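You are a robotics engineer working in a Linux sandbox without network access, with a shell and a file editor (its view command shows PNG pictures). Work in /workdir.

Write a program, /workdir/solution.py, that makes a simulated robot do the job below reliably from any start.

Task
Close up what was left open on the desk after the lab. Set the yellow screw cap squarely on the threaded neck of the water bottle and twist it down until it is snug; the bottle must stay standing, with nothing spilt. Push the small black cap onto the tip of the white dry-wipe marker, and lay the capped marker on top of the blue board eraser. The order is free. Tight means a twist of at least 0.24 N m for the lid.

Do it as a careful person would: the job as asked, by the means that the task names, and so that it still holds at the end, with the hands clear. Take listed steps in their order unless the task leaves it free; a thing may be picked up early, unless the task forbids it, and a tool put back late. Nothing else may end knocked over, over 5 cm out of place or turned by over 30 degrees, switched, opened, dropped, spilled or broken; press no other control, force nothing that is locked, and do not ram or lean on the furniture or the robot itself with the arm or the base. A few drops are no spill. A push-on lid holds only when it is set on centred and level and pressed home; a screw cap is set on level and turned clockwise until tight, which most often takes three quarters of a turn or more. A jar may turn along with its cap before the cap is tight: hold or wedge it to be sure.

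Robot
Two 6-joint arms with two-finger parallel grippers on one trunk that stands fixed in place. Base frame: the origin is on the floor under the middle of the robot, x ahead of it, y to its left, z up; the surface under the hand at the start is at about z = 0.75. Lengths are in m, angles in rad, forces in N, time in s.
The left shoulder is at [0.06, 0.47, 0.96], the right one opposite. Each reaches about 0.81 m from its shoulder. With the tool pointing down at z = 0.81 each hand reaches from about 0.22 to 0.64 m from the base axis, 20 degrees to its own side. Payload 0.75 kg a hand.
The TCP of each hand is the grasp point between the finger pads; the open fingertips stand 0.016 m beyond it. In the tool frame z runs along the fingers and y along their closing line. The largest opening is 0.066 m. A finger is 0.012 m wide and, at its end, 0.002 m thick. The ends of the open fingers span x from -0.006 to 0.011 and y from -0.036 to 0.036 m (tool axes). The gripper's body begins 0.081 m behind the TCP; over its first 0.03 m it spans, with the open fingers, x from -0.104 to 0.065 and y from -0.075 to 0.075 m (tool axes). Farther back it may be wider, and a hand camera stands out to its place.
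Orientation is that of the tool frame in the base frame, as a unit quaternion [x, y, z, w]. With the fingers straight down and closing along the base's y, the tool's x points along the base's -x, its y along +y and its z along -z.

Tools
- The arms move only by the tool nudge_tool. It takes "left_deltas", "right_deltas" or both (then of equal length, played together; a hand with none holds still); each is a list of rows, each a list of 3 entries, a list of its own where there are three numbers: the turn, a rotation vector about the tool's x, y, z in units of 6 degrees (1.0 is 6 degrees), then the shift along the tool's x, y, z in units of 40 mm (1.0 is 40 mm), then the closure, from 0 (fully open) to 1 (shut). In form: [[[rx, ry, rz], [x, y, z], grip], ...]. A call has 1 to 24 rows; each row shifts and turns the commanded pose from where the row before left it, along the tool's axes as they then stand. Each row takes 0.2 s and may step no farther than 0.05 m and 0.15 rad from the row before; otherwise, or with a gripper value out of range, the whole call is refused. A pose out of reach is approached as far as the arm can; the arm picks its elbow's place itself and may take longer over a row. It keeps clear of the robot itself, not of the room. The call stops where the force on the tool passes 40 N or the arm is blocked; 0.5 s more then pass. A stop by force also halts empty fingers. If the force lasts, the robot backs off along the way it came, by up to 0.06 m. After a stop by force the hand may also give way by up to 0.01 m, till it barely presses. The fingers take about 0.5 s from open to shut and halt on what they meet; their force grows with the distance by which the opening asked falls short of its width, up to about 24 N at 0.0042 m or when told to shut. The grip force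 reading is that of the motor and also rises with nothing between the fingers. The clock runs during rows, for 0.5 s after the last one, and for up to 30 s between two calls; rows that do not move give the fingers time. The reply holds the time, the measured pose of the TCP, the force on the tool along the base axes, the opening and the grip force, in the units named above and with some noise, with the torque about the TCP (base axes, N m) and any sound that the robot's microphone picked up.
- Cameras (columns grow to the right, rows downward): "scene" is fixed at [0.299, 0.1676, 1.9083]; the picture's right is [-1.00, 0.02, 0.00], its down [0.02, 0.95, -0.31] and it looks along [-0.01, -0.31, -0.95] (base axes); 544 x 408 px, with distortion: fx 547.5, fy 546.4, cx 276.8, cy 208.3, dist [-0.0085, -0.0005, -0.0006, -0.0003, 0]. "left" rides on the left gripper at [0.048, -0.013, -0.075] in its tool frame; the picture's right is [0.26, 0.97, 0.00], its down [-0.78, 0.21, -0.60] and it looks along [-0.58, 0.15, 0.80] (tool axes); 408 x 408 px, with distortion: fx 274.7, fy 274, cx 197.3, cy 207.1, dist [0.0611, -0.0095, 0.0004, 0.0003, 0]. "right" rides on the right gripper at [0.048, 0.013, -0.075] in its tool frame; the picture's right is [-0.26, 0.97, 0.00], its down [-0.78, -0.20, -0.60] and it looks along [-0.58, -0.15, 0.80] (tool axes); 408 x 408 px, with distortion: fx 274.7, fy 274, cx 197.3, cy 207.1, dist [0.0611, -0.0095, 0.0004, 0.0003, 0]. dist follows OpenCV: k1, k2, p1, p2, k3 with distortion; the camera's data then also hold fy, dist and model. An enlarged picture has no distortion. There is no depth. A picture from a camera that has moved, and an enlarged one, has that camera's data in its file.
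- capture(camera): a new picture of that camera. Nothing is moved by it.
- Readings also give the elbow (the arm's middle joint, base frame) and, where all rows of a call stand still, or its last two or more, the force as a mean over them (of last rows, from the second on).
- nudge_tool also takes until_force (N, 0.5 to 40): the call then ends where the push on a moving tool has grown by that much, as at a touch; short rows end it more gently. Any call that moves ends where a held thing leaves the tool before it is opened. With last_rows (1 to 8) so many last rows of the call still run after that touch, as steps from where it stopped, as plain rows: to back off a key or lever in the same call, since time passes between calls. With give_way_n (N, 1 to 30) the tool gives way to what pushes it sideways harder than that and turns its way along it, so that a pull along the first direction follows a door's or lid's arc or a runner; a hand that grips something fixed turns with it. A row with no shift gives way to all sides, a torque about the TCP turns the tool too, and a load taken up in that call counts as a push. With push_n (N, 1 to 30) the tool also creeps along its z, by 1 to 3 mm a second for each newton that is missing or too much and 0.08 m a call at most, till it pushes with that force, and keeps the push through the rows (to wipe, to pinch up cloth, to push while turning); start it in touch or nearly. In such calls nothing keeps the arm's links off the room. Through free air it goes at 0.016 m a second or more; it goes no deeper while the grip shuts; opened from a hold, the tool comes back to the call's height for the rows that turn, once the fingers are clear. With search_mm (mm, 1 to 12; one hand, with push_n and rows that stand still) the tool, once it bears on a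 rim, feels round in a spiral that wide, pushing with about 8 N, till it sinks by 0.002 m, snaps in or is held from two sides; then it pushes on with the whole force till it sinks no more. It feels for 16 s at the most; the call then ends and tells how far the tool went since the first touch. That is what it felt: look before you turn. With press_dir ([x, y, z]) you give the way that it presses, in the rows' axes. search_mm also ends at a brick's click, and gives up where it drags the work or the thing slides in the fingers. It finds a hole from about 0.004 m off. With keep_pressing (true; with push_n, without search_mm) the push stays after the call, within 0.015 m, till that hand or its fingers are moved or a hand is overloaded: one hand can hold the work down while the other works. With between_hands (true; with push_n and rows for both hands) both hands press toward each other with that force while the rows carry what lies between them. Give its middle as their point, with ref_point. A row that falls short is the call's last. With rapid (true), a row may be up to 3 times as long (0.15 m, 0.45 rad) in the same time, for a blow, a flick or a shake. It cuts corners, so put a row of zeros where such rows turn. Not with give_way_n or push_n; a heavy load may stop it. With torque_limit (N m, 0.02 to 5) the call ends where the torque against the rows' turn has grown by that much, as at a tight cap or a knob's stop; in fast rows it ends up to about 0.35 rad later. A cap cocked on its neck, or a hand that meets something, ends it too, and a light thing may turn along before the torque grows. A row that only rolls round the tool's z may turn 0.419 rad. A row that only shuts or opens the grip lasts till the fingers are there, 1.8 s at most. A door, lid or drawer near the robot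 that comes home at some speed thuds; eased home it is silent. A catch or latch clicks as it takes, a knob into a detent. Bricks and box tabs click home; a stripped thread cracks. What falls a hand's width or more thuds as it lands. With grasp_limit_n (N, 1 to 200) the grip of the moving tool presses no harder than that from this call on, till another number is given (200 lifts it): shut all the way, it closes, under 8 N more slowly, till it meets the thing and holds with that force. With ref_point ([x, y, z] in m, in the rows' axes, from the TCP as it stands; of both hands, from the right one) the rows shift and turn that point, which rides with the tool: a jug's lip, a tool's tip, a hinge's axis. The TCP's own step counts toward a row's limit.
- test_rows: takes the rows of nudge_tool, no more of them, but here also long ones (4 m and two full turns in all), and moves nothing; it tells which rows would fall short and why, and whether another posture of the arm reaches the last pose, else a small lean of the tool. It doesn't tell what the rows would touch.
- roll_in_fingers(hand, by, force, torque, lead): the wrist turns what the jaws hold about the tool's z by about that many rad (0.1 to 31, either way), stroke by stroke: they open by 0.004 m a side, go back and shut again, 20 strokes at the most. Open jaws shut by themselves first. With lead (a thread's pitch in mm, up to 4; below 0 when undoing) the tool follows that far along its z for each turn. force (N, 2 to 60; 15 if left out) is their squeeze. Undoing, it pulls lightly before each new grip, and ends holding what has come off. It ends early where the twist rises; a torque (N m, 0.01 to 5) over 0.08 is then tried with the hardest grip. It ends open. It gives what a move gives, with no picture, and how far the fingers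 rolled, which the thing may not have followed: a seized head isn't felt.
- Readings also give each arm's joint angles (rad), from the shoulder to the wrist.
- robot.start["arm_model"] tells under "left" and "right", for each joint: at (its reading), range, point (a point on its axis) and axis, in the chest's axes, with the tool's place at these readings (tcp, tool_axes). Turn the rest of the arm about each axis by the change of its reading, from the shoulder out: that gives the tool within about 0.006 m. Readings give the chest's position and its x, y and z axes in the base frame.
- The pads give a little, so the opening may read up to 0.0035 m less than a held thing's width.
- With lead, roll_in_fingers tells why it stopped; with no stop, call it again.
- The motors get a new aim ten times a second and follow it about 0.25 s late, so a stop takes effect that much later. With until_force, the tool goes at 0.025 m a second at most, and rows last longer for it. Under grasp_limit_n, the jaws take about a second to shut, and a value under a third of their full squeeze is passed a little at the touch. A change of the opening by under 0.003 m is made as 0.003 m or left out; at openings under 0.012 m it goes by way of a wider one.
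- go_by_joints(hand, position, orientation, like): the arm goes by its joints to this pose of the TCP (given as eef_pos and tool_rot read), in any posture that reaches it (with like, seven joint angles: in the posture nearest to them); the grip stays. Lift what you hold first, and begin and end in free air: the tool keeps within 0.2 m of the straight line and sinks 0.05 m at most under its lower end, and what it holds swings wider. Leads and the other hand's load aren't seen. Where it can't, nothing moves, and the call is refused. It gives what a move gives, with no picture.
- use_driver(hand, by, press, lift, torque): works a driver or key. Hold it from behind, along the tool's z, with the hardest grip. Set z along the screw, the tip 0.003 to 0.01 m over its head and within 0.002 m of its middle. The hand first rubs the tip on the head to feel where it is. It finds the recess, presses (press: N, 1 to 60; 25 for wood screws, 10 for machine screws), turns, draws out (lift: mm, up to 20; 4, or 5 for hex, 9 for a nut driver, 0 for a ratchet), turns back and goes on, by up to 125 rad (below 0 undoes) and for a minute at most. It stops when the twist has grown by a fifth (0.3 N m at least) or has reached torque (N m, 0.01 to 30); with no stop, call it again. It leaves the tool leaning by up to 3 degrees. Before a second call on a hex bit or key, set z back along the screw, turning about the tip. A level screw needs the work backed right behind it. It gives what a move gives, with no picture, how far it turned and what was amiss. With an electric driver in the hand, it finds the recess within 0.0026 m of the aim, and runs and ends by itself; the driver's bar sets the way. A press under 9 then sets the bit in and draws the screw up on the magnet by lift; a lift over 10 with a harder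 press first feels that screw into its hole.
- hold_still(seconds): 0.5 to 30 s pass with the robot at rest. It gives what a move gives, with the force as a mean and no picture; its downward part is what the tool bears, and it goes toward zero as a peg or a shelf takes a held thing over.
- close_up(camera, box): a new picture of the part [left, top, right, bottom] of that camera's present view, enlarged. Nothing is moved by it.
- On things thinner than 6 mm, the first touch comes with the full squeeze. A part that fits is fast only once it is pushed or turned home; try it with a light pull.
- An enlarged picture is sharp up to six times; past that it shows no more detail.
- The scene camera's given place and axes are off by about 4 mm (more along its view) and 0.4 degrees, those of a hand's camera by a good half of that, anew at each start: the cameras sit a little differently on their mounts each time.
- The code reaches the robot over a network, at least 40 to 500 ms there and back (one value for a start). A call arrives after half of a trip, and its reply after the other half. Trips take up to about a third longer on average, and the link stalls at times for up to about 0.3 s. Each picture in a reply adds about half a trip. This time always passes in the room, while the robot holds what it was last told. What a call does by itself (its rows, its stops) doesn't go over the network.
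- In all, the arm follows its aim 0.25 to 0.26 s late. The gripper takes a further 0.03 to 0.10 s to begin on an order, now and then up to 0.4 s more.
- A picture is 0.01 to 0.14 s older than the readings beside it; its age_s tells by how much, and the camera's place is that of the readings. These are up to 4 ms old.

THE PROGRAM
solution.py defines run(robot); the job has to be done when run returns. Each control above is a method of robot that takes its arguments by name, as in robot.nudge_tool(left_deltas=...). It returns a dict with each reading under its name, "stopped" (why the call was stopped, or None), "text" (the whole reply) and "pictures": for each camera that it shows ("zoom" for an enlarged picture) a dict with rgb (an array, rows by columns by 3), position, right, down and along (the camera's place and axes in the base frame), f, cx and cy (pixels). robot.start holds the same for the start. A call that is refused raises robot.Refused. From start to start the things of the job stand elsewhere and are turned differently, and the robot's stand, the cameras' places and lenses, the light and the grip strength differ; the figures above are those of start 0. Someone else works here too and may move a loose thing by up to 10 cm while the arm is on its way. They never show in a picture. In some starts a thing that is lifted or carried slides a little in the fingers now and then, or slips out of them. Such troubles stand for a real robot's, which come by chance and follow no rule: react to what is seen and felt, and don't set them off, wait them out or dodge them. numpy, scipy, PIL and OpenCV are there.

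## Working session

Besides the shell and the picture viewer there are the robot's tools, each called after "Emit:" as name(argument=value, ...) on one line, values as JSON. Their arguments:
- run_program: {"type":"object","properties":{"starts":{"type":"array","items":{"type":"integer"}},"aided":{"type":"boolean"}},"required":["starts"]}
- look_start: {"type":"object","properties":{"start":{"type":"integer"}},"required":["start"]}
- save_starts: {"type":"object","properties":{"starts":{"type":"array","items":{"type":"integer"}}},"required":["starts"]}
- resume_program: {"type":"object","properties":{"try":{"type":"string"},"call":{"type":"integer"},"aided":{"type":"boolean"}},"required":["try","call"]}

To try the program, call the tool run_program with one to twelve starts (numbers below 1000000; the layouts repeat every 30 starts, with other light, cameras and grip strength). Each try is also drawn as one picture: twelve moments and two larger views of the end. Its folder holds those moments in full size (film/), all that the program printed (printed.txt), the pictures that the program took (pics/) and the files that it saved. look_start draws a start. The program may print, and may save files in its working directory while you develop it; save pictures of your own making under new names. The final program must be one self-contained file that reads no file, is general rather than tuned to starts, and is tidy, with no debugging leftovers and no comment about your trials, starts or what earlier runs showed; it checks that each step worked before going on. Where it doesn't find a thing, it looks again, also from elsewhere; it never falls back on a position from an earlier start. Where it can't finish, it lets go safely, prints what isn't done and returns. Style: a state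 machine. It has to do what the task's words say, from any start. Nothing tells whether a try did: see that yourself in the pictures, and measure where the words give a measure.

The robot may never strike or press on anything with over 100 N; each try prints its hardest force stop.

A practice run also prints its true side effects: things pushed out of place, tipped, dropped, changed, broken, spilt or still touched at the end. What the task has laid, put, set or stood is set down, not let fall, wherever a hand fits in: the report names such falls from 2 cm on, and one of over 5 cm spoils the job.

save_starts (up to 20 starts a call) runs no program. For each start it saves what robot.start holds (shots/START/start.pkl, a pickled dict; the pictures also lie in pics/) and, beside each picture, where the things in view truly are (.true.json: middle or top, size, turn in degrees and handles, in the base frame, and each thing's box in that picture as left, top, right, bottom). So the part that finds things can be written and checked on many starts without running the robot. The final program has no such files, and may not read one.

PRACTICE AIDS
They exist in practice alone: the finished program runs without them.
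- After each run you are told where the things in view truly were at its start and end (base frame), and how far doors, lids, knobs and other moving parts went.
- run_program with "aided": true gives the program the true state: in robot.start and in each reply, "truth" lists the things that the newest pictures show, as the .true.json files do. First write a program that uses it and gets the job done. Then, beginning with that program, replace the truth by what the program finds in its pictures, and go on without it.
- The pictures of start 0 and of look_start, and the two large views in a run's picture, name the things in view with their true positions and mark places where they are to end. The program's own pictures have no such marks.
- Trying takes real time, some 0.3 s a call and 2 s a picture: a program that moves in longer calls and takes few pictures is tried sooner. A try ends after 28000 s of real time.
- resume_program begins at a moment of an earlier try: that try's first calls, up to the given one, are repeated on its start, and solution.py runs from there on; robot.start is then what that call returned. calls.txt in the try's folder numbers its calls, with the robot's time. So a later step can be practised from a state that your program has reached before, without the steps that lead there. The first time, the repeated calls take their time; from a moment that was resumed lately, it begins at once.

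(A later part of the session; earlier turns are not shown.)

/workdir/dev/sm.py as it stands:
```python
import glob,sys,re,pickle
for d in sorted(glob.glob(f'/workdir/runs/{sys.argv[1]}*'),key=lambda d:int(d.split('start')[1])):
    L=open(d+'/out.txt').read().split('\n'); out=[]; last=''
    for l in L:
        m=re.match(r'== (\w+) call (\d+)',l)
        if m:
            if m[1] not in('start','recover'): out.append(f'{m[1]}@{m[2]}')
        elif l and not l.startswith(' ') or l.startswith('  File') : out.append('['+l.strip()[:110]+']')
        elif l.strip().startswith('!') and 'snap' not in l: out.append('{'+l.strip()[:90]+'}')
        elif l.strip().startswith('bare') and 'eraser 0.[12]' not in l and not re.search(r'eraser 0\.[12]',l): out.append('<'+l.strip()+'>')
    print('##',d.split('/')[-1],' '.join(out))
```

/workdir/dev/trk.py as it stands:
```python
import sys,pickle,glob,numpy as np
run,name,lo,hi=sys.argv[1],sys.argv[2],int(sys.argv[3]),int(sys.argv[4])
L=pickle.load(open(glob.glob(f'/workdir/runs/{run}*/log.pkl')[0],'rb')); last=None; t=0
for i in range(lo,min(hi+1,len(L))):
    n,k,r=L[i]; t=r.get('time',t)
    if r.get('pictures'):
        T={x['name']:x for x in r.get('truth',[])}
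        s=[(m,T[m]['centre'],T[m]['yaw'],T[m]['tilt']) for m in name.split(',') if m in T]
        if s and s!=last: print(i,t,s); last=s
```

Emit:
run_program(starts=[1,4,10,12,17,19], aided=true)

```text
start 1: the program ran to its end; ended at 683 s after 479 calls; force stops 0; side effects: none; picture: runs/036_start1/film.png
truly, at the start (base frame, m): dry-wipe marker middle [0.541, -0.073, 0.758], turned -45.0 degrees; board eraser middle [0.41, -0.243, 0.764], turned 61.0 degrees; water bottle middle [0.307, -0.205, 0.856], turned -25.0 degrees; microphone mute key middle [0.264, -0.54, 0.925], slid to -0.0 (shut 0.0, open 0.002); monitor screen middle [0.565, -0.657, 1.033], turned to -0.0 degrees (shut 0.0, open 15.0); microphone head middle [0.264, -0.54, 0.87], turned to -0.0 degrees (shut 0.0, open 35.0); kit leaflet middle [0.386, -0.443, 0.751], its own corners [[0.296, -0.453, 0.75], [0.366, -0.531, 0.751], [0.476, -0.432, 0.75], [0.406, -0.354, 0.75]], 100% lying open; phone home key middle [0.503, -0.433, 0.761], slid to -0.0 (shut 0.0, open 0.002); microphone cord middle [0.398, -0.617, 0.781]; pen middle [0.534, -0.489, 0.765], turned -42.0 degrees; desk microphone middle [0.264, -0.54, 0.8], turned -45.0 degrees; mobile phone middle [0.55, -0.479, 0.755], turned -45.0 degrees; lid middle [0.24, -0.311, 0.756], turned -45.0 degrees; white bottle cap middle [0.301, -0.654, 0.76], turned -45.0 degrees; sticky note middle [0.728, -0.459, 0.866], turned -45.0 degrees; paper scrap middle [0.38, -0.663, 0.751], its own corners [[0.349, -0.644, 0.751], [0.374, -0.698, 0.751], [0.41, -0.681, 0.751], [0.385, -0.627, 0.75]], 100% lying open
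truly, at the end (base frame, m): dry-wipe marker middle [0.416, -0.235, 0.787], turned -29.0 degrees; board eraser middle [0.41, -0.243, 0.764], turned 61.0 degrees; water bottle middle [0.308, -0.206, 0.856], turned -25.0 degrees; lid middle [0.308, -0.206, 0.96], turned 60.0 degrees; microphone mute key middle [0.264, -0.54, 0.925], slid to -0.0 (shut 0.0, open 0.002); microphone head middle [0.264, -0.54, 0.87], turned to -0.0 degrees (shut 0.0, open 35.0); marker cap middle [0.442, -0.186, 0.787], turned 150.0 degrees; kit leaflet middle [0.386, -0.443, 0.751], its own corners [[0.296, -0.453, 0.75], [0.366, -0.531, 0.751], [0.476, -0.432, 0.75], [0.406, -0.354, 0.75]], 100% lying open; desk microphone middle [0.264, -0.54, 0.8], turned -45.0 degrees; phone home key middle [0.503, -0.433, 0.761], slid to -0.0 (shut 0.0, open 0.002)
truly, parts that move: microphone mute key slides from 0 (shut) to 2 (open) mm: -0 at the start, -0 to -0 on the way, -0 at the end; monitor screen turns from 0 (shut) to 15 (open) degrees: -0 at the start, -0 to -0 on the way, -0 at the end; microphone head turns from 0 (shut) to 35 (open) degrees: -0 at the start, -0 to -0 on the way, -0 at the end; phone home key slides from 0 (shut) to 2 (open) mm: -0 at the start, -0 to -0 on the way, -0 at the end; top left desk drawer slides from 0 (shut) to 400 (open) mm: 0 at the start, 0 to 0 on the way, 0 at the end; middle left desk drawer slides from 0 (shut) to 400 (open) mm: 0 at the start, 0 to 0 on the way, 0 at the end

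start 4: the program ran to its end; ended at 1271 s after 928 calls; force stops 0; side effects: none; picture: runs/036_start4/film.png
truly, at the start (base frame, m): dry-wipe marker middle [0.541, -0.073, 0.758], turned -45.0 degrees; board eraser middle [0.326, -0.247, 0.764], turned 71.0 degrees; water bottle middle [0.265, -0.399, 0.856], turned -95.0 degrees; microphone mute key middle [0.264, -0.539, 0.925], slid to -0.0 (shut 0.0, open 0.002); microphone head middle [0.264, -0.539, 0.87], turned to -0.0 degrees (shut 0.0, open 35.0); monitor screen middle [0.565, -0.657, 1.033], turned to -0.0 degrees (shut 0.0, open 15.0); desk microphone middle [0.264, -0.539, 0.8], turned -45.0 degrees; kit leaflet middle [0.386, -0.442, 0.751], its own corners [[0.296, -0.453, 0.75], [0.366, -0.531, 0.751], [0.476, -0.432, 0.75], [0.406, -0.354, 0.75]], 100% lying open; phone home key middle [0.504, -0.433, 0.761], slid to -0.0 (shut 0.0, open 0.002); microphone cord middle [0.398, -0.617, 0.781]
truly, at the end (base frame, m): dry-wipe marker middle [0.328, -0.238, 0.787], turned 162.0 degrees; board eraser middle [0.326, -0.247, 0.764], turned 71.0 degrees; water bottle middle [0.264, -0.403, 0.856], turned -92.0 degrees; lid middle [0.264, -0.403, 0.96], turned -47.0 degrees; microphone mute key middle [0.264, -0.539, 0.925], slid to -0.0 (shut 0.0, open 0.002); microphone head middle [0.264, -0.539, 0.87], turned to -0.0 degrees (shut 0.0, open 35.0); marker cap middle [0.344, -0.185, 0.788], turned 162.0 degrees; kit leaflet middle [0.386, -0.442, 0.751], its own corners [[0.296, -0.453, 0.75], [0.366, -0.531, 0.751], [0.476, -0.432, 0.75], [0.406, -0.354, 0.75]], 100% lying open; desk microphone middle [0.264, -0.539, 0.8], turned -45.0 degrees; monitor screen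 middle [0.565, -0.657, 1.033], turned to -0.0 degrees (shut 0.0, open 15.0); phone home key middle [0.504, -0.433, 0.761], slid to -0.0 (shut 0.0, open 0.002)
truly, parts that move: microphone mute key slides from 0 (shut) to 2 (open) mm: -0 at the start, -0 to -0 on the way, -0 at the end; microphone head turns from 0 (shut) to 35 (open) degrees: -0 at the start, -0 to -0 on the way, -0 at the end; monitor screen turns from 0 (shut) to 15 (open) degrees: -0 at the start, -0 to -0 on the way, -0 at the end; phone home key slides from 0 (shut) to 2 (open) mm: -0 at the start, -0 to -0 on the way, -0 at the end; top left desk drawer slides from 0 (shut) to 400 (open) mm: 0 at the start, 0 to 0 on the way, 0 at the end; blue car rear right wheel turns from 0 (shut) to 360 (open) degrees: 2.1 at the start, 2.1 to 2.1 on the way, 2.1 at the end; middle left desk drawer slides from 0 (shut) to 400 (open) mm: 0 at the start, 0 to 0 on the way, 0 at the end

start 10: the program ran to its end; ended at 782 s after 636 calls; force stops 0; side effects: none; picture: runs/036_start10/film.png
truly, at the start (base frame, m): dry-wipe marker middle [0.541, -0.073, 0.758], turned -45.0 degrees; board eraser middle [0.257, -0.19, 0.764], turned 152.0 degrees; water bottle middle [0.459, -0.274, 0.856], turned -173.0 degrees; microphone mute key middle [0.264, -0.54, 0.925], slid to -0.0 (shut 0.0, open 0.002); microphone head middle [0.264, -0.54, 0.87], turned to -0.0 degrees (shut 0.0, open 35.0); lid middle [0.24, -0.311, 0.756], turned -45.0 degrees; desk microphone middle [0.264, -0.54, 0.8], turned -45.0 degrees; kit leaflet middle [0.386, -0.443, 0.751], its own corners [[0.296, -0.453, 0.75], [0.366, -0.531, 0.751], [0.476, -0.432, 0.75], [0.406, -0.354, 0.75]], 100%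 lying open; monitor screen middle [0.565, -0.657, 1.033], turned to -0.0 degrees (shut 0.0, open 15.0); microphone cord middle [0.398, -0.617, 0.781]; phone home key middle [0.503, -0.433, 0.761], slid to -0.0 (shut 0.0, open 0.002); pen middle [0.534, -0.489, 0.765], turned -42.0 degrees; white bottle cap middle [0.301, -0.654, 0.76], turned -45.0 degrees; blue toy car middle [0.172, -0.649, 0.762], turned -146.0 degrees; mobile phone middle [0.55, -0.479, 0.755], turned -45.0 degrees; marker cap middle [0.383, -0.128, 0.767], turned -45.0 degrees
truly, at the end (base frame, m): dry-wipe marker middle [0.266, -0.197, 0.787], turned -118.0 degrees; board eraser middle [0.256, -0.192, 0.764], turned 152.0 degrees; water bottle middle [0.46, -0.276, 0.856], turned -173.0 degrees; lid middle [0.46, -0.276, 0.96], turned -12.0 degrees; microphone mute key middle [0.264, -0.54, 0.925], slid to -0.0 (shut 0.0, open 0.002); microphone head middle [0.264, -0.54, 0.87], turned to -0.0 degrees (shut 0.0, open 35.0); marker cap middle [0.315, -0.224, 0.787], turned -118.0 degrees; kit leaflet middle [0.386, -0.443, 0.751], its own corners [[0.296, -0.453, 0.75], [0.366, -0.531, 0.751], [0.476, -0.432, 0.75], [0.406, -0.354, 0.75]], 100% lying open; desk microphone middle [0.264, -0.54, 0.8], turned -45.0 degrees; phone home key middle [0.503, -0.433, 0.761], slid to -0.0 (shut 0.0, open 0.002)
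truly, parts that move: microphone mute key slides from 0 (shut) to 2 (open) mm: -0 at the start, -0 to -0 on the way, -0 at the end; microphone head turns from 0 (shut) to 35 (open) degrees: -0 at the start, -0 to -0 on the way, -0 at the end; monitor screen turns from 0 (shut) to 15 (open) degrees: -0 at the start, -0 to -0 on the way, -0 at the end; phone home key slides from 0 (shut) to 2 (open) mm: -0 at the start, -0 to -0 on the way, -0 at the end; top right desk drawer slides from 0 (shut) to 400 (open) mm: 0 at the start, 0 to 0 on the way, 0 at the end; top left desk drawer slides from 0 (shut) to 400 (open) mm: 0 at the start, 0 to 0 on the way, 0 at the end; blue car rear right wheel turns from 0 (shut) to 360 (open) degrees: 2.1 at the start, 2.1 to 2.1 on the way, 2.1 at the end; middle left desk drawer slides from 0 (shut) to 400 (open) mm: 0 at the start, 0 to 0 on the way, 0 at the end

start 12: the program ran to its end; ended at 682 s after 576 calls; force stops 0; side effects: none; picture: runs/036_start12/film.png
truly, at the start (base frame, m): dry-wipe marker middle [0.541, -0.073, 0.758], turned -45.0 degrees; board eraser middle [0.412, -0.214, 0.764], turned -55.0 degrees; water bottle middle [0.325, -0.288, 0.856], turned -4.0 degrees; microphone mute key middle [0.264, -0.54, 0.925], slid to -0.0 (shut 0.0, open 0.002); microphone head middle [0.264, -0.54, 0.87], turned to -0.0 degrees (shut 0.0, open 35.0); lid middle [0.24, -0.311, 0.756], turned -45.0 degrees; monitor screen middle [0.565, -0.657, 1.033], turned to -0.0 degrees (shut 0.0, open 15.0); kit leaflet middle [0.386, -0.443, 0.751], its own corners [[0.296, -0.453, 0.75], [0.366, -0.531, 0.751], [0.476, -0.432, 0.75], [0.406, -0.354, 0.75]], 100% lying open; desk microphone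 middle [0.264, -0.54, 0.8], turned -45.0 degrees
truly, at the end (base frame, m): dry-wipe marker middle [0.445, -0.168, 0.787], turned 34.0 degrees; board eraser middle [0.451, -0.177, 0.764], turned -57.0 degrees; water bottle middle [0.327, -0.288, 0.856], turned -4.0 degrees; lid middle [0.327, -0.288, 0.96], turned 80.0 degrees; microphone mute key middle [0.264, -0.54, 0.925], slid to -0.0 (shut 0.0, open 0.002); microphone head middle [0.264, -0.54, 0.87], turned to -0.0 degrees (shut 0.0, open 35.0); kit leaflet middle [0.386, -0.443, 0.751], its own corners [[0.296, -0.453, 0.75], [0.366, -0.531, 0.751], [0.476, -0.432, 0.75], [0.406, -0.354, 0.75]], 100% lying open; desk microphone middle [0.264, -0.54, 0.8], turned -45.0 degrees; marker cap middle [0.415, -0.121, 0.788], turned 33.0 degrees; phone home key middle [0.503, -0.433, 0.761], slid to -0.0 (shut 0.0, open 0.002)
truly, parts that move: microphone mute key slides from 0 (shut) to 2 (open) mm: -0 at the start, -0 to -0 on the way, -0 at the end; microphone head turns from 0 (shut) to 35 (open) degrees: -0 at the start, -0 to -0 on the way, -0 at the end; monitor screen turns from 0 (shut) to 15 (open) degrees: -0 at the start, -0 to -0 on the way, -0 at the end; phone home key slides from 0 (shut) to 2 (open) mm: -0 at the start, -0 to -0 on the way, -0 at the end; top left desk drawer slides from 0 (shut) to 400 (open) mm: 0 at the start, 0 to 0 on the way, 0 at the end; blue car rear right wheel turns from 0 (shut) to 360 (open) degrees: 2.1 at the start, 2.1 to 2.1 on the way, 2.1 at the end; middle left desk drawer slides from 0 (shut) to 400 (open) mm: 0 at the start, 0 to 0 on the way, 0 at the end

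start 17: the program ran to its end; ended at 947 s after 762 calls; force stops 0; side effects: none; picture: runs/036_start17/film.png
truly, at the start (base frame, m): dry-wipe marker middle [0.541, -0.073, 0.758], turned -45.0 degrees; board eraser middle [0.263, -0.173, 0.764], turned 141.0 degrees; water bottle middle [0.298, -0.385, 0.856], turned -3.0 degrees; microphone mute key middle [0.264, -0.54, 0.925], slid to -0.0 (shut 0.0, open 0.002); microphone head middle [0.264, -0.54, 0.87], turned to -0.0 degrees (shut 0.0, open 35.0); monitor screen middle [0.565, -0.657, 1.033], turned to -0.0 degrees (shut 0.0, open 15.0); desk microphone middle [0.264, -0.54, 0.8], turned -45.0 degrees; microphone cord middle [0.398, -0.617, 0.781]; kit leaflet middle [0.386, -0.443, 0.751], its own corners [[0.296, -0.453, 0.75], [0.366, -0.531, 0.751], [0.476, -0.432, 0.75], [0.406, -0.354, 0.75]], 100% lying open; white bottle cap middle [0.301, -0.654, 0.76], turned -45.0 degrees; phone home key middle [0.503, -0.433, 0.761], slid to -0.0 (shut 0.0, open 0.002); pen middle [0.534, -0.489, 0.765], turned -42.0 degrees; paper scrap middle [0.38, -0.663, 0.751], its own corners [[0.349, -0.644, 0.751], [0.374, -0.698, 0.751], [0.41, -0.681, 0.751], [0.385, -0.627, 0.75]], 100% lying open
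truly, at the end (base frame, m): dry-wipe marker middle [0.268, -0.182, 0.787], turned 52.0 degrees; board eraser middle [0.263, -0.173, 0.764], turned 141.0 degrees; water bottle middle [0.301, -0.385, 0.856], turned -3.0 degrees; lid middle [0.301, -0.385, 0.96], turned -43.0 degrees; microphone mute key middle [0.264, -0.54, 0.925], slid to -0.0 (shut 0.0, open 0.002); microphone head middle [0.264, -0.54, 0.87], turned to -0.0 degrees (shut 0.0, open 35.0); marker cap middle [0.31, -0.218, 0.787], turned -128.0 degrees; kit leaflet middle [0.386, -0.443, 0.751], its own corners [[0.296, -0.453, 0.75], [0.366, -0.531, 0.751], [0.476, -0.432, 0.75], [0.406, -0.354, 0.75]], 100% lying open; desk microphone middle [0.264, -0.54, 0.8], turned -45.0 degrees; phone home key middle [0.503, -0.433, 0.761], slid to -0.0 (shut 0.0, open 0.002); monitor screen middle [0.565, -0.657, 1.033], turned to -0.0 degrees (shut 0.0, open 15.0)
truly, parts that move: microphone mute key slides from 0 (shut) to 2 (open) mm: -0 at the start, -0 to -0 on the way, -0 at the end; microphone head turns from 0 (shut) to 35 (open) degrees: -0 at the start, -0 to -0 on the way, -0 at the end; monitor screen turns from 0 (shut) to 15 (open) degrees: -0 at the start, -0 to -0 on the way, -0 at the end; phone home key slides from 0 (shut) to 2 (open) mm: -0 at the start, -0 to -0 on the way, -0 at the end; top left desk drawer slides from 0 (shut) to 400 (open) mm: 0 at the start, 0 to 0 on the way, 0 at the end; blue car rear right wheel turns from 0 (shut) to 360 (open) degrees: 2.1 at the start, 2.1 to 2.1 on the way, 2.1 at the end; middle left desk drawer slides from 0 (shut) to 400 (open) mm: 0 at the start, 0 to 0 on the way, 0 at the end

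start 19: the program ran to its end; ended at 609 s after 598 calls; force stops 0; side effects: none; picture: runs/036_start19/film.png
truly, at the start (base frame, m): dry-wipe marker middle [0.541, -0.073, 0.758], turned -45.0 degrees; board eraser middle [0.453, -0.204, 0.764], turned -7.0 degrees; water bottle middle [0.253, -0.223, 0.856], turned -24.0 degrees; microphone mute key middle [0.264, -0.539, 0.925], slid to -0.0 (shut 0.0, open 0.002); microphone head middle [0.264, -0.539, 0.87], turned to -0.0 degrees (shut 0.0, open 35.0); lid middle [0.241, -0.311, 0.756], turned -45.0 degrees
truly, at the end (base frame, m): dry-wipe marker middle [0.44, -0.205, 0.787], turned 81.0 degrees; board eraser middle [0.453, -0.204, 0.764], turned -7.0 degrees; water bottle middle [0.253, -0.225, 0.856], turned -23.0 degrees; lid middle [0.253, -0.225, 0.96], turned -137.0 degrees; microphone mute key middle [0.264, -0.539, 0.925], slid to -0.0 (shut 0.0, open 0.002); microphone head middle [0.264, -0.539, 0.87], turned to -0.0 degrees (shut 0.0, open 35.0); marker cap middle [0.385, -0.197, 0.788], turned 82.0 degrees; kit leaflet middle [0.386, -0.442, 0.751], its own corners [[0.296, -0.453, 0.75], [0.366, -0.531, 0.751], [0.476, -0.432, 0.75], [0.406, -0.354, 0.75]], 100% lying open; desk microphone middle [0.264, -0.539, 0.8], turned -45.0 degrees; phone home key middle [0.504, -0.433, 0.761], slid to -0.0 (shut 0.0, open 0.002); monitor screen middle [0.565, -0.657, 1.033], turned to -0.0 degrees (shut 0.0, open 15.0)
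truly, parts that move: microphone mute key slides from 0 (shut) to 2 (open) mm: -0 at the start, -0 to -0 on the way, -0 at the end; microphone head turns from 0 (shut) to 35 (open) degrees: -0 at the start, -0 to -0 on the way, -0 at the end; monitor screen turns from 0 (shut) to 15 (open) degrees: -0 at the start, -0 to -0 on the way, -0 at the end; phone home key slides from 0 (shut) to 2 (open) mm: -0 at the start, -0 to -0 on the way, -0 at the end; blue car rear right wheel turns from 0 (shut) to 360 (open) degrees: 2.1 at the start, 2.1 to 2.1 on the way, 2.1 at the end; top left desk drawer slides from 0 (shut) to 400 (open) mm: 0 at the start, 0 to 0 on the way, 0 at the end; middle left desk drawer slides from 0 (shut) to 400 (open) mm: 0 at the start, 0 to 0 on the way, 0 at the end
```

```bash
cd /workdir/dev; python sm.py 036 | sed 's/\[[a-z_]*: dropped on purpose\]//g; s/{[^}]*thud[^}]*}//g'
```

```text
## 036_start1 survey@4 lay_down@19 [DROP marker [575.0, -332.0, 804.0]]   survey@47 stand_up@64 set_cap_on@97 [DROP marker cap [505.0, -243.0, 875.0]]   survey@123 steady_bottle@140 set_lid_on@167 screw_lid@210 lay_down@256 stand_up@297 stand_up@337 set_cap_on@378 press_cap@417 lay_on_eraser@436 survey@469 finish@478 end@479
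## 036_start4 survey@6 lay_down@20 stand_up@56 [DROP marker [505.0, -207.0, 795.0]]  survey@77 stand_up@92 set_cap_on@119 [DROP marker cap [437.0, -187.0, 841.0]]  survey@141 set_cap_on@156 press_cap@207 lay_on_eraser@228 shift_bottle@271 [shift_bottle: the bottle slides in the fingers] survey@352 shift_bottle@364 steady_bottle@435 set_lid_on@458 [DROP screw cap [238.0, -309.0, 821.0]]  survey@488 shift_bottle@500 lay_down@558 <bare 562 screw cap 1.00 hand> [lay_down: the screw cap has been moved] survey@562 lay_down@574 lay_down@607 <bare 611 screw cap 0.92 hand> stand_up@637 lay_on_eraser@673 steady_bottle@714 set_lid_on@737 screw_lid@768 shift_bottle@817 survey@918 finish@927 end@928
## 036_start10 survey@8 lay_down@22 stand_up@55 set_cap_on@94 press_cap@139 lay_on_eraser@155 [DROP marker [323.0, -141.0, 809.0]]   survey@184 lay_on_eraser@196 shift_bottle@236 steady_bottle@297 set_lid_on@320 [DROP screw cap [348.0, -185.0, 989.0]]   survey@354 lay_down@366 stand_up@405 steady_bottle@441 set_lid_on@466 screw_lid@516 shift_bottle@560 survey@626 finish@635 end@636
## 036_start12 survey@8 lay_down@22 [DROP marker [556.0, -382.0, 805.0]]  survey@44 stand_up@59 <bare 62 eraser 0.88 scene> [stand_up: the eraser has been moved] survey@62 stand_up@77 set_cap_on@115 [DROP marker cap [513.0, -261.0, 877.0]]   survey@141 lay_down@157 stand_up@194 set_cap_on@231 press_cap@268 lay_on_eraser@289 shift_bottle@332 steady_bottle@390 set_lid_on@419 screw_lid@458 shift_bottle@500 survey@566 finish@575 end@576
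## 036_start17 survey@8 lay_down@22 [DROP marker [530.0, -241.0, 801.0]]  survey@53 lay_down@68 stand_up@105 set_cap_on@140 [DROP marker cap [447.0, -158.0, 848.0]]   survey@162 set_cap_on@178 press_cap@245 lay_on_eraser@267 shift_bottle@306 steady_bottle@402 set_lid_on@429 [DROP screw cap [257.0, -284.0, 992.0]]   survey@465 lay_down@477 stand_up@516 steady_bottle@557 set_lid_on@583 screw_lid@617 shift_bottle@662 survey@752 finish@761 end@762
## 036_start19 survey@6 lay_down@21 stand_up@52 set_cap_on@81 press_cap@122 lay_on_eraser@143 shift_bottle@180 steady_bottle@293 set_lid_on@317 [DROP screw cap [276.0, -257.0, 992.0]]   survey@351 steady_bottle@363 set_lid_on@390 screw_lid@435 shift_bottle@481 survey@588 finish@597 end@598
```

```bash
cd /workdir/dev; awk '/== survey call 488/{f=1} /== lay_on_eraser call 673/{f=0} f' ../runs/036_start4/out.txt | grep -v "^      look" | grep -v "bottle" | cut -c1-200; python trk.py 036_start4 "lid" 480 640
```

```text
== survey call 488 t 663.4 real 864
      platform 0.17847241234859257
      found eraser [ 321.18 -243.52  764.  ] tilt 0.0 az 0
      found screw cap [ 235.25 -308.96  756.5 ] tilt 0.0 az 0
      found marker [ 322.45 -234.33  786.5 ] tilt 90.0 az 71
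      found marker cap None
      fit 500 fit_resting [ 1.73 -5.41  0.  ] [0. 0. 0.] 1.00 0.39
      fit 506 fit_resting [0.22 1.93 0.  ] [0. 0. 0.] 1.00 0.97
      fit 510 fit_resting [-0.48 -0.3   0.  ] [0. 0. 0.] 1.00 0.97
      settle True in 4 515 err [-0.25 -0.5  -0.72] [-0.06  0.09  0.07] F [8.3, 7.8, 0.8] T [-0.24, 0.14, -0.02] w 0.0458
      grip 516 0.0262 30.4
      fit 517 fit_in_hand [-0.56  0.37  0.  ] [ 0. -0.  0.] 0.50 0.87
      in hand True moved [0.13 0.65 0.  ] [-0. -0. -0.] middle [ 397.78 -128.58  856.5 ] tilt 0.0 az -45
      fit 519 fit_in_hand [ 0.02  0.01 -0.12] [0. 0. 0.] 0.50 0.90
      in hand True moved [-0.02 -0.01  0.12] [-0. -0. -0.] middle [ 396.23 -130.14  860.86] tilt 0.5 az 42
      fit 521 fit_in_hand [ 0.02  0.01 -0.08] [0. 0. 0.] 0.50 0.92
      in hand True moved [-0.02 -0.01  0.08] [-0. -0. -0.] middle [ 395.53 -131.18  862.78] tilt 0.8 az 44
      fit 523 fit_in_hand [ 0.02  0.01 -0.07] [0. 0. 0.] 0.50 0.90
      in hand True moved [-0.02 -0.01  0.07] [-0. -0. -0.] middle [ 406.2  -136.62  862.75] tilt 0.8 az 41
      fit 525 fit_in_hand [ 0.02  0.02 -0.13] [0. 0. 0.] 0.50 0.92
      in hand True moved [-0.03  0.    0.13] [-0.  0. -0.] middle [ 417.16 -141.3   863.88] tilt 0.7 az 42
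      fit 527 fit_in_hand [ 0.02  0.02 -0.07] [0. 0. 0.] 0.50 0.92
      in hand True moved [-0.03 -0.    0.07] [-0.  0. -0.] middle [ 428.24 -145.72  863.93] tilt 0.5 az 38
      fit 529 fit_in_hand [ 0.02  0.02 -0.09] [0. 0. 0.] 0.50 0.90
      in hand True moved [-0.03  0.01  0.09] [-0.  0. -0.] middle [ 438.81 -151.29  864.99] tilt 0.5 az 35
      fit 531 fit_in_hand [ 0.02  0.01 -0.04] [ 0.  0. -0.] 0.50 0.94
      in hand True moved [-0.02 -0.01  0.04] [-0. -0.  0.] middle [ 449.81 -156.41  864.75] tilt 0.4 az 34
      fit 533 fit_in_hand [ 0.03  0.01 -0.09] [0. 0. 0.] 0.50 0.90
      in hand True moved [-0.02 -0.01  0.09] [-0. -0. -0.] middle [ 460.76 -161.54  865.04] tilt 0.2 az 25
      fit 537 fit_in_hand [ 0.02  0.01 -0.06] [0. 0. 0.] 0.50 0.92
      in hand True moved [-0.03 -0.01  0.06] [-0. -0. -0.] middle [ 460.54 -160.83  865.4 ] tilt 0.4 az 45
      hover False in 13 550 err [ 1.3  -0.07  3.31] [ 0.05 -0.28 -0.06] F [-15.4, -10.7, -10.4] T [0.25, -0.33, -0.04] w 0.0262
      believed [ 461.27 -160.29  856.5 ]
      fit 558 fit_resting [ 0.58 -0.16  0.  ] [0. 0. 0.] 1.00 0.98
== lay_down call 558 t 761.0 real 983
   screw cap pick p[0.244, -0.321, 0.764] lean45 az135 q[2.3 0.8 1.  0.3] | put p[0.419, -0.275, 0.776] lean45 az158 q[ 1.3  0.5  1.6 -2.6]
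      bare 562 screw cap 1.00 hand
      fit 562 fit_resting [ 1.43 -0.39  0.  ] [0. 0. 0.] 1.00 0.44
      fit 562 fit_resting [ 4.11 -6.23  0.  ] [0.   0.   0.06] 1.00 0.39
      fit 562 fit_resting [1.35 4.33 0.  ] [0. 0. 0.] 1.00 0.37
lay_down: the screw cap has been moved
== recover call 562 t 768.4 real 989
== survey call 562 t 768.4 real 989
      platform 0.17860630295408217
      found eraser [ 321.33 -243.28  764.  ] tilt 0.0 az 0
      found screw cap [ 235.62 -307.53  756.5 ] tilt 0.0 az 0
      found marker [ 322.64 -234.34  786.5 ] tilt 90.0 az 71
      found marker cap None
      fit 574 fit_resting [ 0.49 -7.33  0.  ] [0. 0. 0.] 1.00 0.40
== lay_down call 574 t 798.6 real 1020
   marker pick p[0.322, -0.236, 0.796] lean0 az71 q[ 2.1 -0.   0.7 -0.5] | put p[0.554, -0.288, 0.768] lean0 az0 q[1.2 0.  1.1 0.4]
      fit 579 fit_resting [-0.06  0.1   0.  ] [0.   0.   0.73] 0.79 0.90
      fit 583 fit_resting [0.44 0.45 0.  ] [ 0.    0.   -0.07] 0.76 0.92
      settle True in 2 586 err [ 0.37 -0.41  0.15] [-0.03 -0.01 -0.12] F [2.8, 0.6, 5.8] T [-0.29, 0.34, 0.08] w 0.0329
      grip 587 0.0157 29.8
      fit 589 fit_in_hand [-0.25  0.11 -0.34] [ 0.13 -0.05  0.02] 0.47 0.99
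      in hand True moved [-0.03  0.3   0.18] [ 0.01 -0.14 -0.02] middle [ 322.21 -235.1   829.75] tilt 90.1 az 71
      truth marker [0.326, -0.243, 0.831] yaw 161.0 tilt 90 [0.819, 0.843] 
      fit 594 fit_in_hand [ 0.02 -0.14 -0.27] [ 0.   -0.17  0.06] 0.47 0.99
      in hand True moved [-0.02 -0.07  0.07] [-0.   -0.17 -0.06] middle [ 554.18 -291.58  800.28] tilt 90.3 az -0
      truth marker [0.557, -0.297, 0.801] yaw 90.0 tilt 90 [0.789, 0.812] 
      hover True in 3 597 err [1.41 0.17 1.62] [ 0.07 -0.21 -0.16] F [-1.0, -0.9, 0.6] T [0.04, -0.16, 0.05] w 0.0157
      truth marker [0.559, -0.294, 0.759] yaw 90.0 tilt 89 [0.747, 0.771] 
      believed [ 556.55 -288.03  758.5 ]
      fit 607 fit_resting [-0.3  -0.36  0.  ] [ 0.    0.   -0.06] 1.00 0.89
== lay_down call 607 t 845.0 real 1068
   screw cap pick p[0.243, -0.322, 0.764] lean45 az135 q[2.3 0.8 1.  0.3] | put p[0.419, -0.275, 0.776] lean45 az158 q[ 1.3  0.5  1.6 -2.6]
      bare 611 screw cap 0.92 hand
      fit 612 fit_resting [1.29 6.39 0.  ] [0. 0. 0.] 1.00 0.69
      settle True in 2 615 err [ 0.44 -0.57  0.14] [0.08 0.09 0.24] F [2.6, -0.2, 5.6] T [0.25, 0.29, 0.18] w 0.0476
      grip 616 0.0304 29.7
      fit 618 fit_in_hand [-0.12  0.36 -0.23] [-0.02 -0.02  0.  ] 0.71 0.65
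      in hand True moved [0.08 0.17 0.4 ] [ 0.   -0.03  0.  ] middle [ 241.56 -307.99  804.94] tilt 178.9 az -2
      truth screw cap [0.245, -0.312, 0.805] yaw -123.0 tilt 179 [0.798, 0.812] 
      fit 623 fit_in_hand [-0.05  0.08 -0.1 ] [-0.08 -0.19 -0.01] 0.71 0.94
      in hand True moved [ 0.03 -0.06  0.14] [0.01 0.21 0.  ] middle [ 414.   -272.66  809.59] tilt 90.4 az 157
      truth screw cap [0.419, -0.278, 0.81] yaw 68.0 tilt 90 [0.791, 0.829] 
      hover True in 4 627 err [1.32 0.56 2.17] [ 0.31 -0.45  0.04] F [9.9, 2.4, -1.3] T [0.02, 0.4, 0.16] w 0.0304
      truth screw cap [0.417, -0.277, 0.766] yaw 67.0 tilt 90 [0.746, 0.785] 
      believed [ 412.35 -271.29  765.7 ]
      fit 637 fit_resting [-1.39 -1.33  0.  ] [ 0.   0.  -0.1] 1.00 1.00
== stand_up call 637 t 888.2 real 1118
   screw cap pick p[0.4, -0.268, 0.771] lean40 az-23 q[ 2.2 -1.3  0.7 -0.7] | put p[0.415, -0.277, 0.769] lean50 az120 q[ 1.7  0.9  1.2 -2.5]
      fit 642 fit_resting [0.45 0.41 0.  ] [0.   0.   0.37] 1.00 0.94
      fit 646 fit_resting [-0.35 -0.34  0.  ] [ 0.    0.   -0.01] 1.00 0.88
      settle True in 2 649 err [0.26 0.18 0.36] [ 0.21 -0.06 -0.33] F [-5.7, -6.9, 7.1] T [-0.01, 0.12, -0.06] w 0.0473
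      grip 650 0.0304 30.3
      fit 652 fit_in_hand [ 0.34 -0.44 -0.13] [0.12 0.29 0.05] 0.74 0.61
      in hand True moved [0.31 0.28 0.38] [ 0.03 -0.31 -0.03] middle [ 412.04 -271.26  813.02] tilt 89.7 az 157
      truth screw cap [0.418, -0.276, 0.814] yaw 67.0 tilt 90 [0.794, 0.833] 
      fit 658 fit_in_hand [ 0.09 -0.06 -0.14] [-0.58 -0.44  0.  ] 0.74 0.85
      in hand True moved [ 0.11 -0.04  0.08] [ 0.06  0.72 -0.07] middle [ 411.71 -273.06  801.35] tilt 0.7 az 126
      truth screw cap [0.417, -0.278, 0.802] yaw 15.0 tilt 0 [0.795, 0.808] 
      hover True in 5 663 err [1.63 0.24 3.26] [ 0.11 -0.63 -0.13] F [5.5, 1.7, -2.0] T [-0.09, -0.17, -0.22] w 0.0304
      truth screw cap [0.416, -0.278, 0.756] yaw 15.0 tilt 0 [0.75, 0.763] 
      believed [ 411.36 -272.28  756.5 ]
      fit 673 fit_resting [-0.91 -0.54  0.  ] [0. 0. 0.] 1.00 1.00
618 861.6 [('lid', [0.245, -0.312, 0.805], -123.0, 179)]
621 869.1 [('lid', [0.419, -0.278, 0.81], 68.0, 90)]
633 884.9 [('lid', [0.417, -0.277, 0.766], 67.0, 90)]
```

```bash
cd /workdir/dev; awk '/== lay_down call 256/{f=1} /== set_cap_on call 378/{f=0} f' ../runs/036_start1/out.txt | grep -v "^      look" | cut -c1-200
```

```text
== lay_down call 256 t 381.3 real 524
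   marker pick p[0.548, -0.277, 0.812] lean55 az-60 q[ 1.2 -1.   1.4 -1. ] | put p[0.572, -0.336, 0.77] lean35 az-68 q[ 1.2 -0.7  1.2  2. ]
      fit 264 fit_resting [-0.61  1.7   0.  ] [0. 0. 0.] 1.00 0.67
      fit 268 fit_resting [ 0.08 -0.23  0.  ] [0. 0. 0.] 0.98 0.71
      settle True in 5 274 err [ 0.36  0.07 -0.28] [-0.19 -0.02 -0.32] F [-14.1, -12.8, 3.5] T [0.22, -0.11, 0.35] w 0.0333
      grip 275 0.0155 32.5
      fit 277 fit_in_hand [ 0.33 -1.17 -0.92] [-0.34 -0.33  0.01] 0.67 0.75
      in hand True moved [-0.37  0.41  1.09] [0.07 0.46 0.1 ] middle [ 553.46 -287.1   847.36] tilt 1.1 az 63
      truth marker [0.554, -0.288, 0.847] yaw -124.0 tilt 1 [0.786, 0.908] 
      fit 282 fit_in_hand [-0.18 -0.34 -1.16] [ 0.34  0.14 -0.21] 0.68 0.84
      in hand True moved [ 0.25 -0.06  0.77] [0.12 0.37 0.17] middle [ 572.43 -335.31  800.89] tilt 89.7 az 112
      truth marker [0.573, -0.338, 0.8] yaw 23.0 tilt 90 [0.788, 0.811] 
      hover True in 5 287 err [1.17 0.41 2.72] [ 0.24 -0.04  0.21] F [-3.1, -3.2, -6.9] T [0.26, -0.21, 0.19] w 0.0155
      truth marker [0.574, -0.338, 0.758] yaw 23.0 tilt 90 [0.747, 0.77] 
      believed [ 573.86 -335.67  758.5 ]
      fit 297 fit_resting [ 1.07 -2.01  0.  ] [0.   0.   0.46] 0.89 0.87
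== stand_up call 297 t 434.0 real 589
   marker cap pick p[0.5, -0.276, 0.764] lean45 az77 q[1.8 1.3 0.8 0.9] | put p[0.407, -0.079, 0.78] lean45 az-15 q[ 1.5 -1.   0.9  2.1]
      fit 302 fit_resting [-1.13  4.02  0.  ] [0.   0.   0.05] 1.00 0.90
      settle True in 8 311 err [ 0.38  0.4  -0.32] [0.24 0.06 0.17] F [-4.5, 0.3, 5.1] T [-0.26, -0.18, -0.26] w 0.0377
      grip 312 0.0178 32.4
      fit 314 fit_in_hand [-0.33 -0.1  -0.88] [ 0.5  -0.11  0.04] 0.54 0.71
      in hand True moved [-0.85 -0.29  0.6 ] [ 0.02  0.51 -0.02] middle [ 504.6  -259.9   806.12] tilt 90.4 az -102
      truth marker cap [0.505, -0.262, 0.808] yaw -23.0 tilt 90 [0.797, 0.819] 
      fit 318 fit_in_hand [-0.13  0.01  0.08] [ 0.11  0.39 -0.  ] 0.54 0.70
      in hand True moved [-0.05 -0.03 -0.07] [-0.    0.4   0.01] middle [413.79 -82.29 809.78] tilt 0.2 az 138
      truth marker cap [0.412, -0.083, 0.811] yaw -15.0 tilt 1 [0.794, 0.828] 
      hover True in 11 329 err [1.54 0.94 3.28] [ 0.51 -0.37 -0.11] F [-3.0, -7.4, 0.2] T [0.26, 0.06, 0.21] w 0.0178
      truth marker cap [0.411, -0.08, 0.767] yaw -15.0 tilt 0 [0.75, 0.784] 
      believed [412.63 -80.41 767.  ]
      fit 337 fit_resting [-2.52  1.3   0.  ] [ 0.  0. -0.] 1.00 0.80
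== stand_up call 337 t 484.3 real 647
   marker pick p[0.577, -0.343, 0.765] lean40 az-67 q[ 1.2 -0.8  1.2 -1.1] | put p[0.553, -0.282, 0.806] lean50 az-60 q[ 1.2 -0.9  1.3  2.1]
      fit 343 fit_resting [-0.6   0.11  0.  ] [ 0.    0.   -0.11] 1.00 0.83
      fit 347 fit_resting [0.29 0.03 0.  ] [ 0.    0.   -0.01] 1.00 0.84
      settle True in 9 357 err [ 0.36  0.08 -0.67] [-0.22  0.02 -0.28] F [-0.1, -1.8, 1.5] T [0.24, 0.0, 0.09] w 0.0326
      grip 358 0.0155 32.9
      fit 360 fit_in_hand [ 0.49 -0.13 -1.74] [-1.72 -0.71  0.12] 0.69 0.98
      in hand True moved [-2.15 -0.27  3.07] [ 0.08  1.86 -0.09] middle [ 575.34 -336.54  804.68] tilt 91.6 az 113
      truth marker [0.575, -0.337, 0.808] yaw 23.0 tilt 90 [0.797, 0.82] 
      fit 365 fit_in_hand [ 0.31 -0.49 -1.46] [-0.72 -0.66 -0.01] 0.71 0.93
      in hand True moved [ 1.43 -0.22  0.57] [-0.13 -0.95  0.17] middle [ 556.44 -287.18  860.42] tilt 1.3 az 154
      truth marker [0.556, -0.286, 0.861] yaw -125.0 tilt 2 [0.8, 0.922] 
      hover True in 5 370 err [ 0.52 -0.51  1.54] [-0.01 -0.19 -0.04] F [7.1, 5.1, -1.6] T [0.25, 0.0, 0.14] w 0.0155
      truth marker [0.556, -0.289, 0.811] yaw -125.0 tilt 0 [0.75, 0.872] 
      believed [ 555.83 -289.83  811.5 ]
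      fit 378 fit_resting [0.28 2.12 0.  ] [0. 0. 0.] 1.00 0.72
```

```bash
cd /workdir/dev; cat t_c.py; python t_c.py 036_start4:500,562,574,612,618 036_start10:366 036_start17:477 && echo done
```

```text
from h import *
# usage: t_c.py RUN:call,call ...
ims=[]
for a in sys.argv[1:]:
    run,calls=a.split(':'); calls=[int(c) for c in calls.split(',')]
    for c in cases(run):
        if c['call'] in calls and c['shape']:
            v=c['views'][0]; sh=SHAPES[c['shape']]; f=c['fit']
            ims.append(ov.overlay(v,sh.parts,f.pose,380,.3,f"{run} {c['call']} {f.in_sight:.2f} {f.agreed:.2f}"))
ov.sheet(ims,min(4,len(ims)))
done
```

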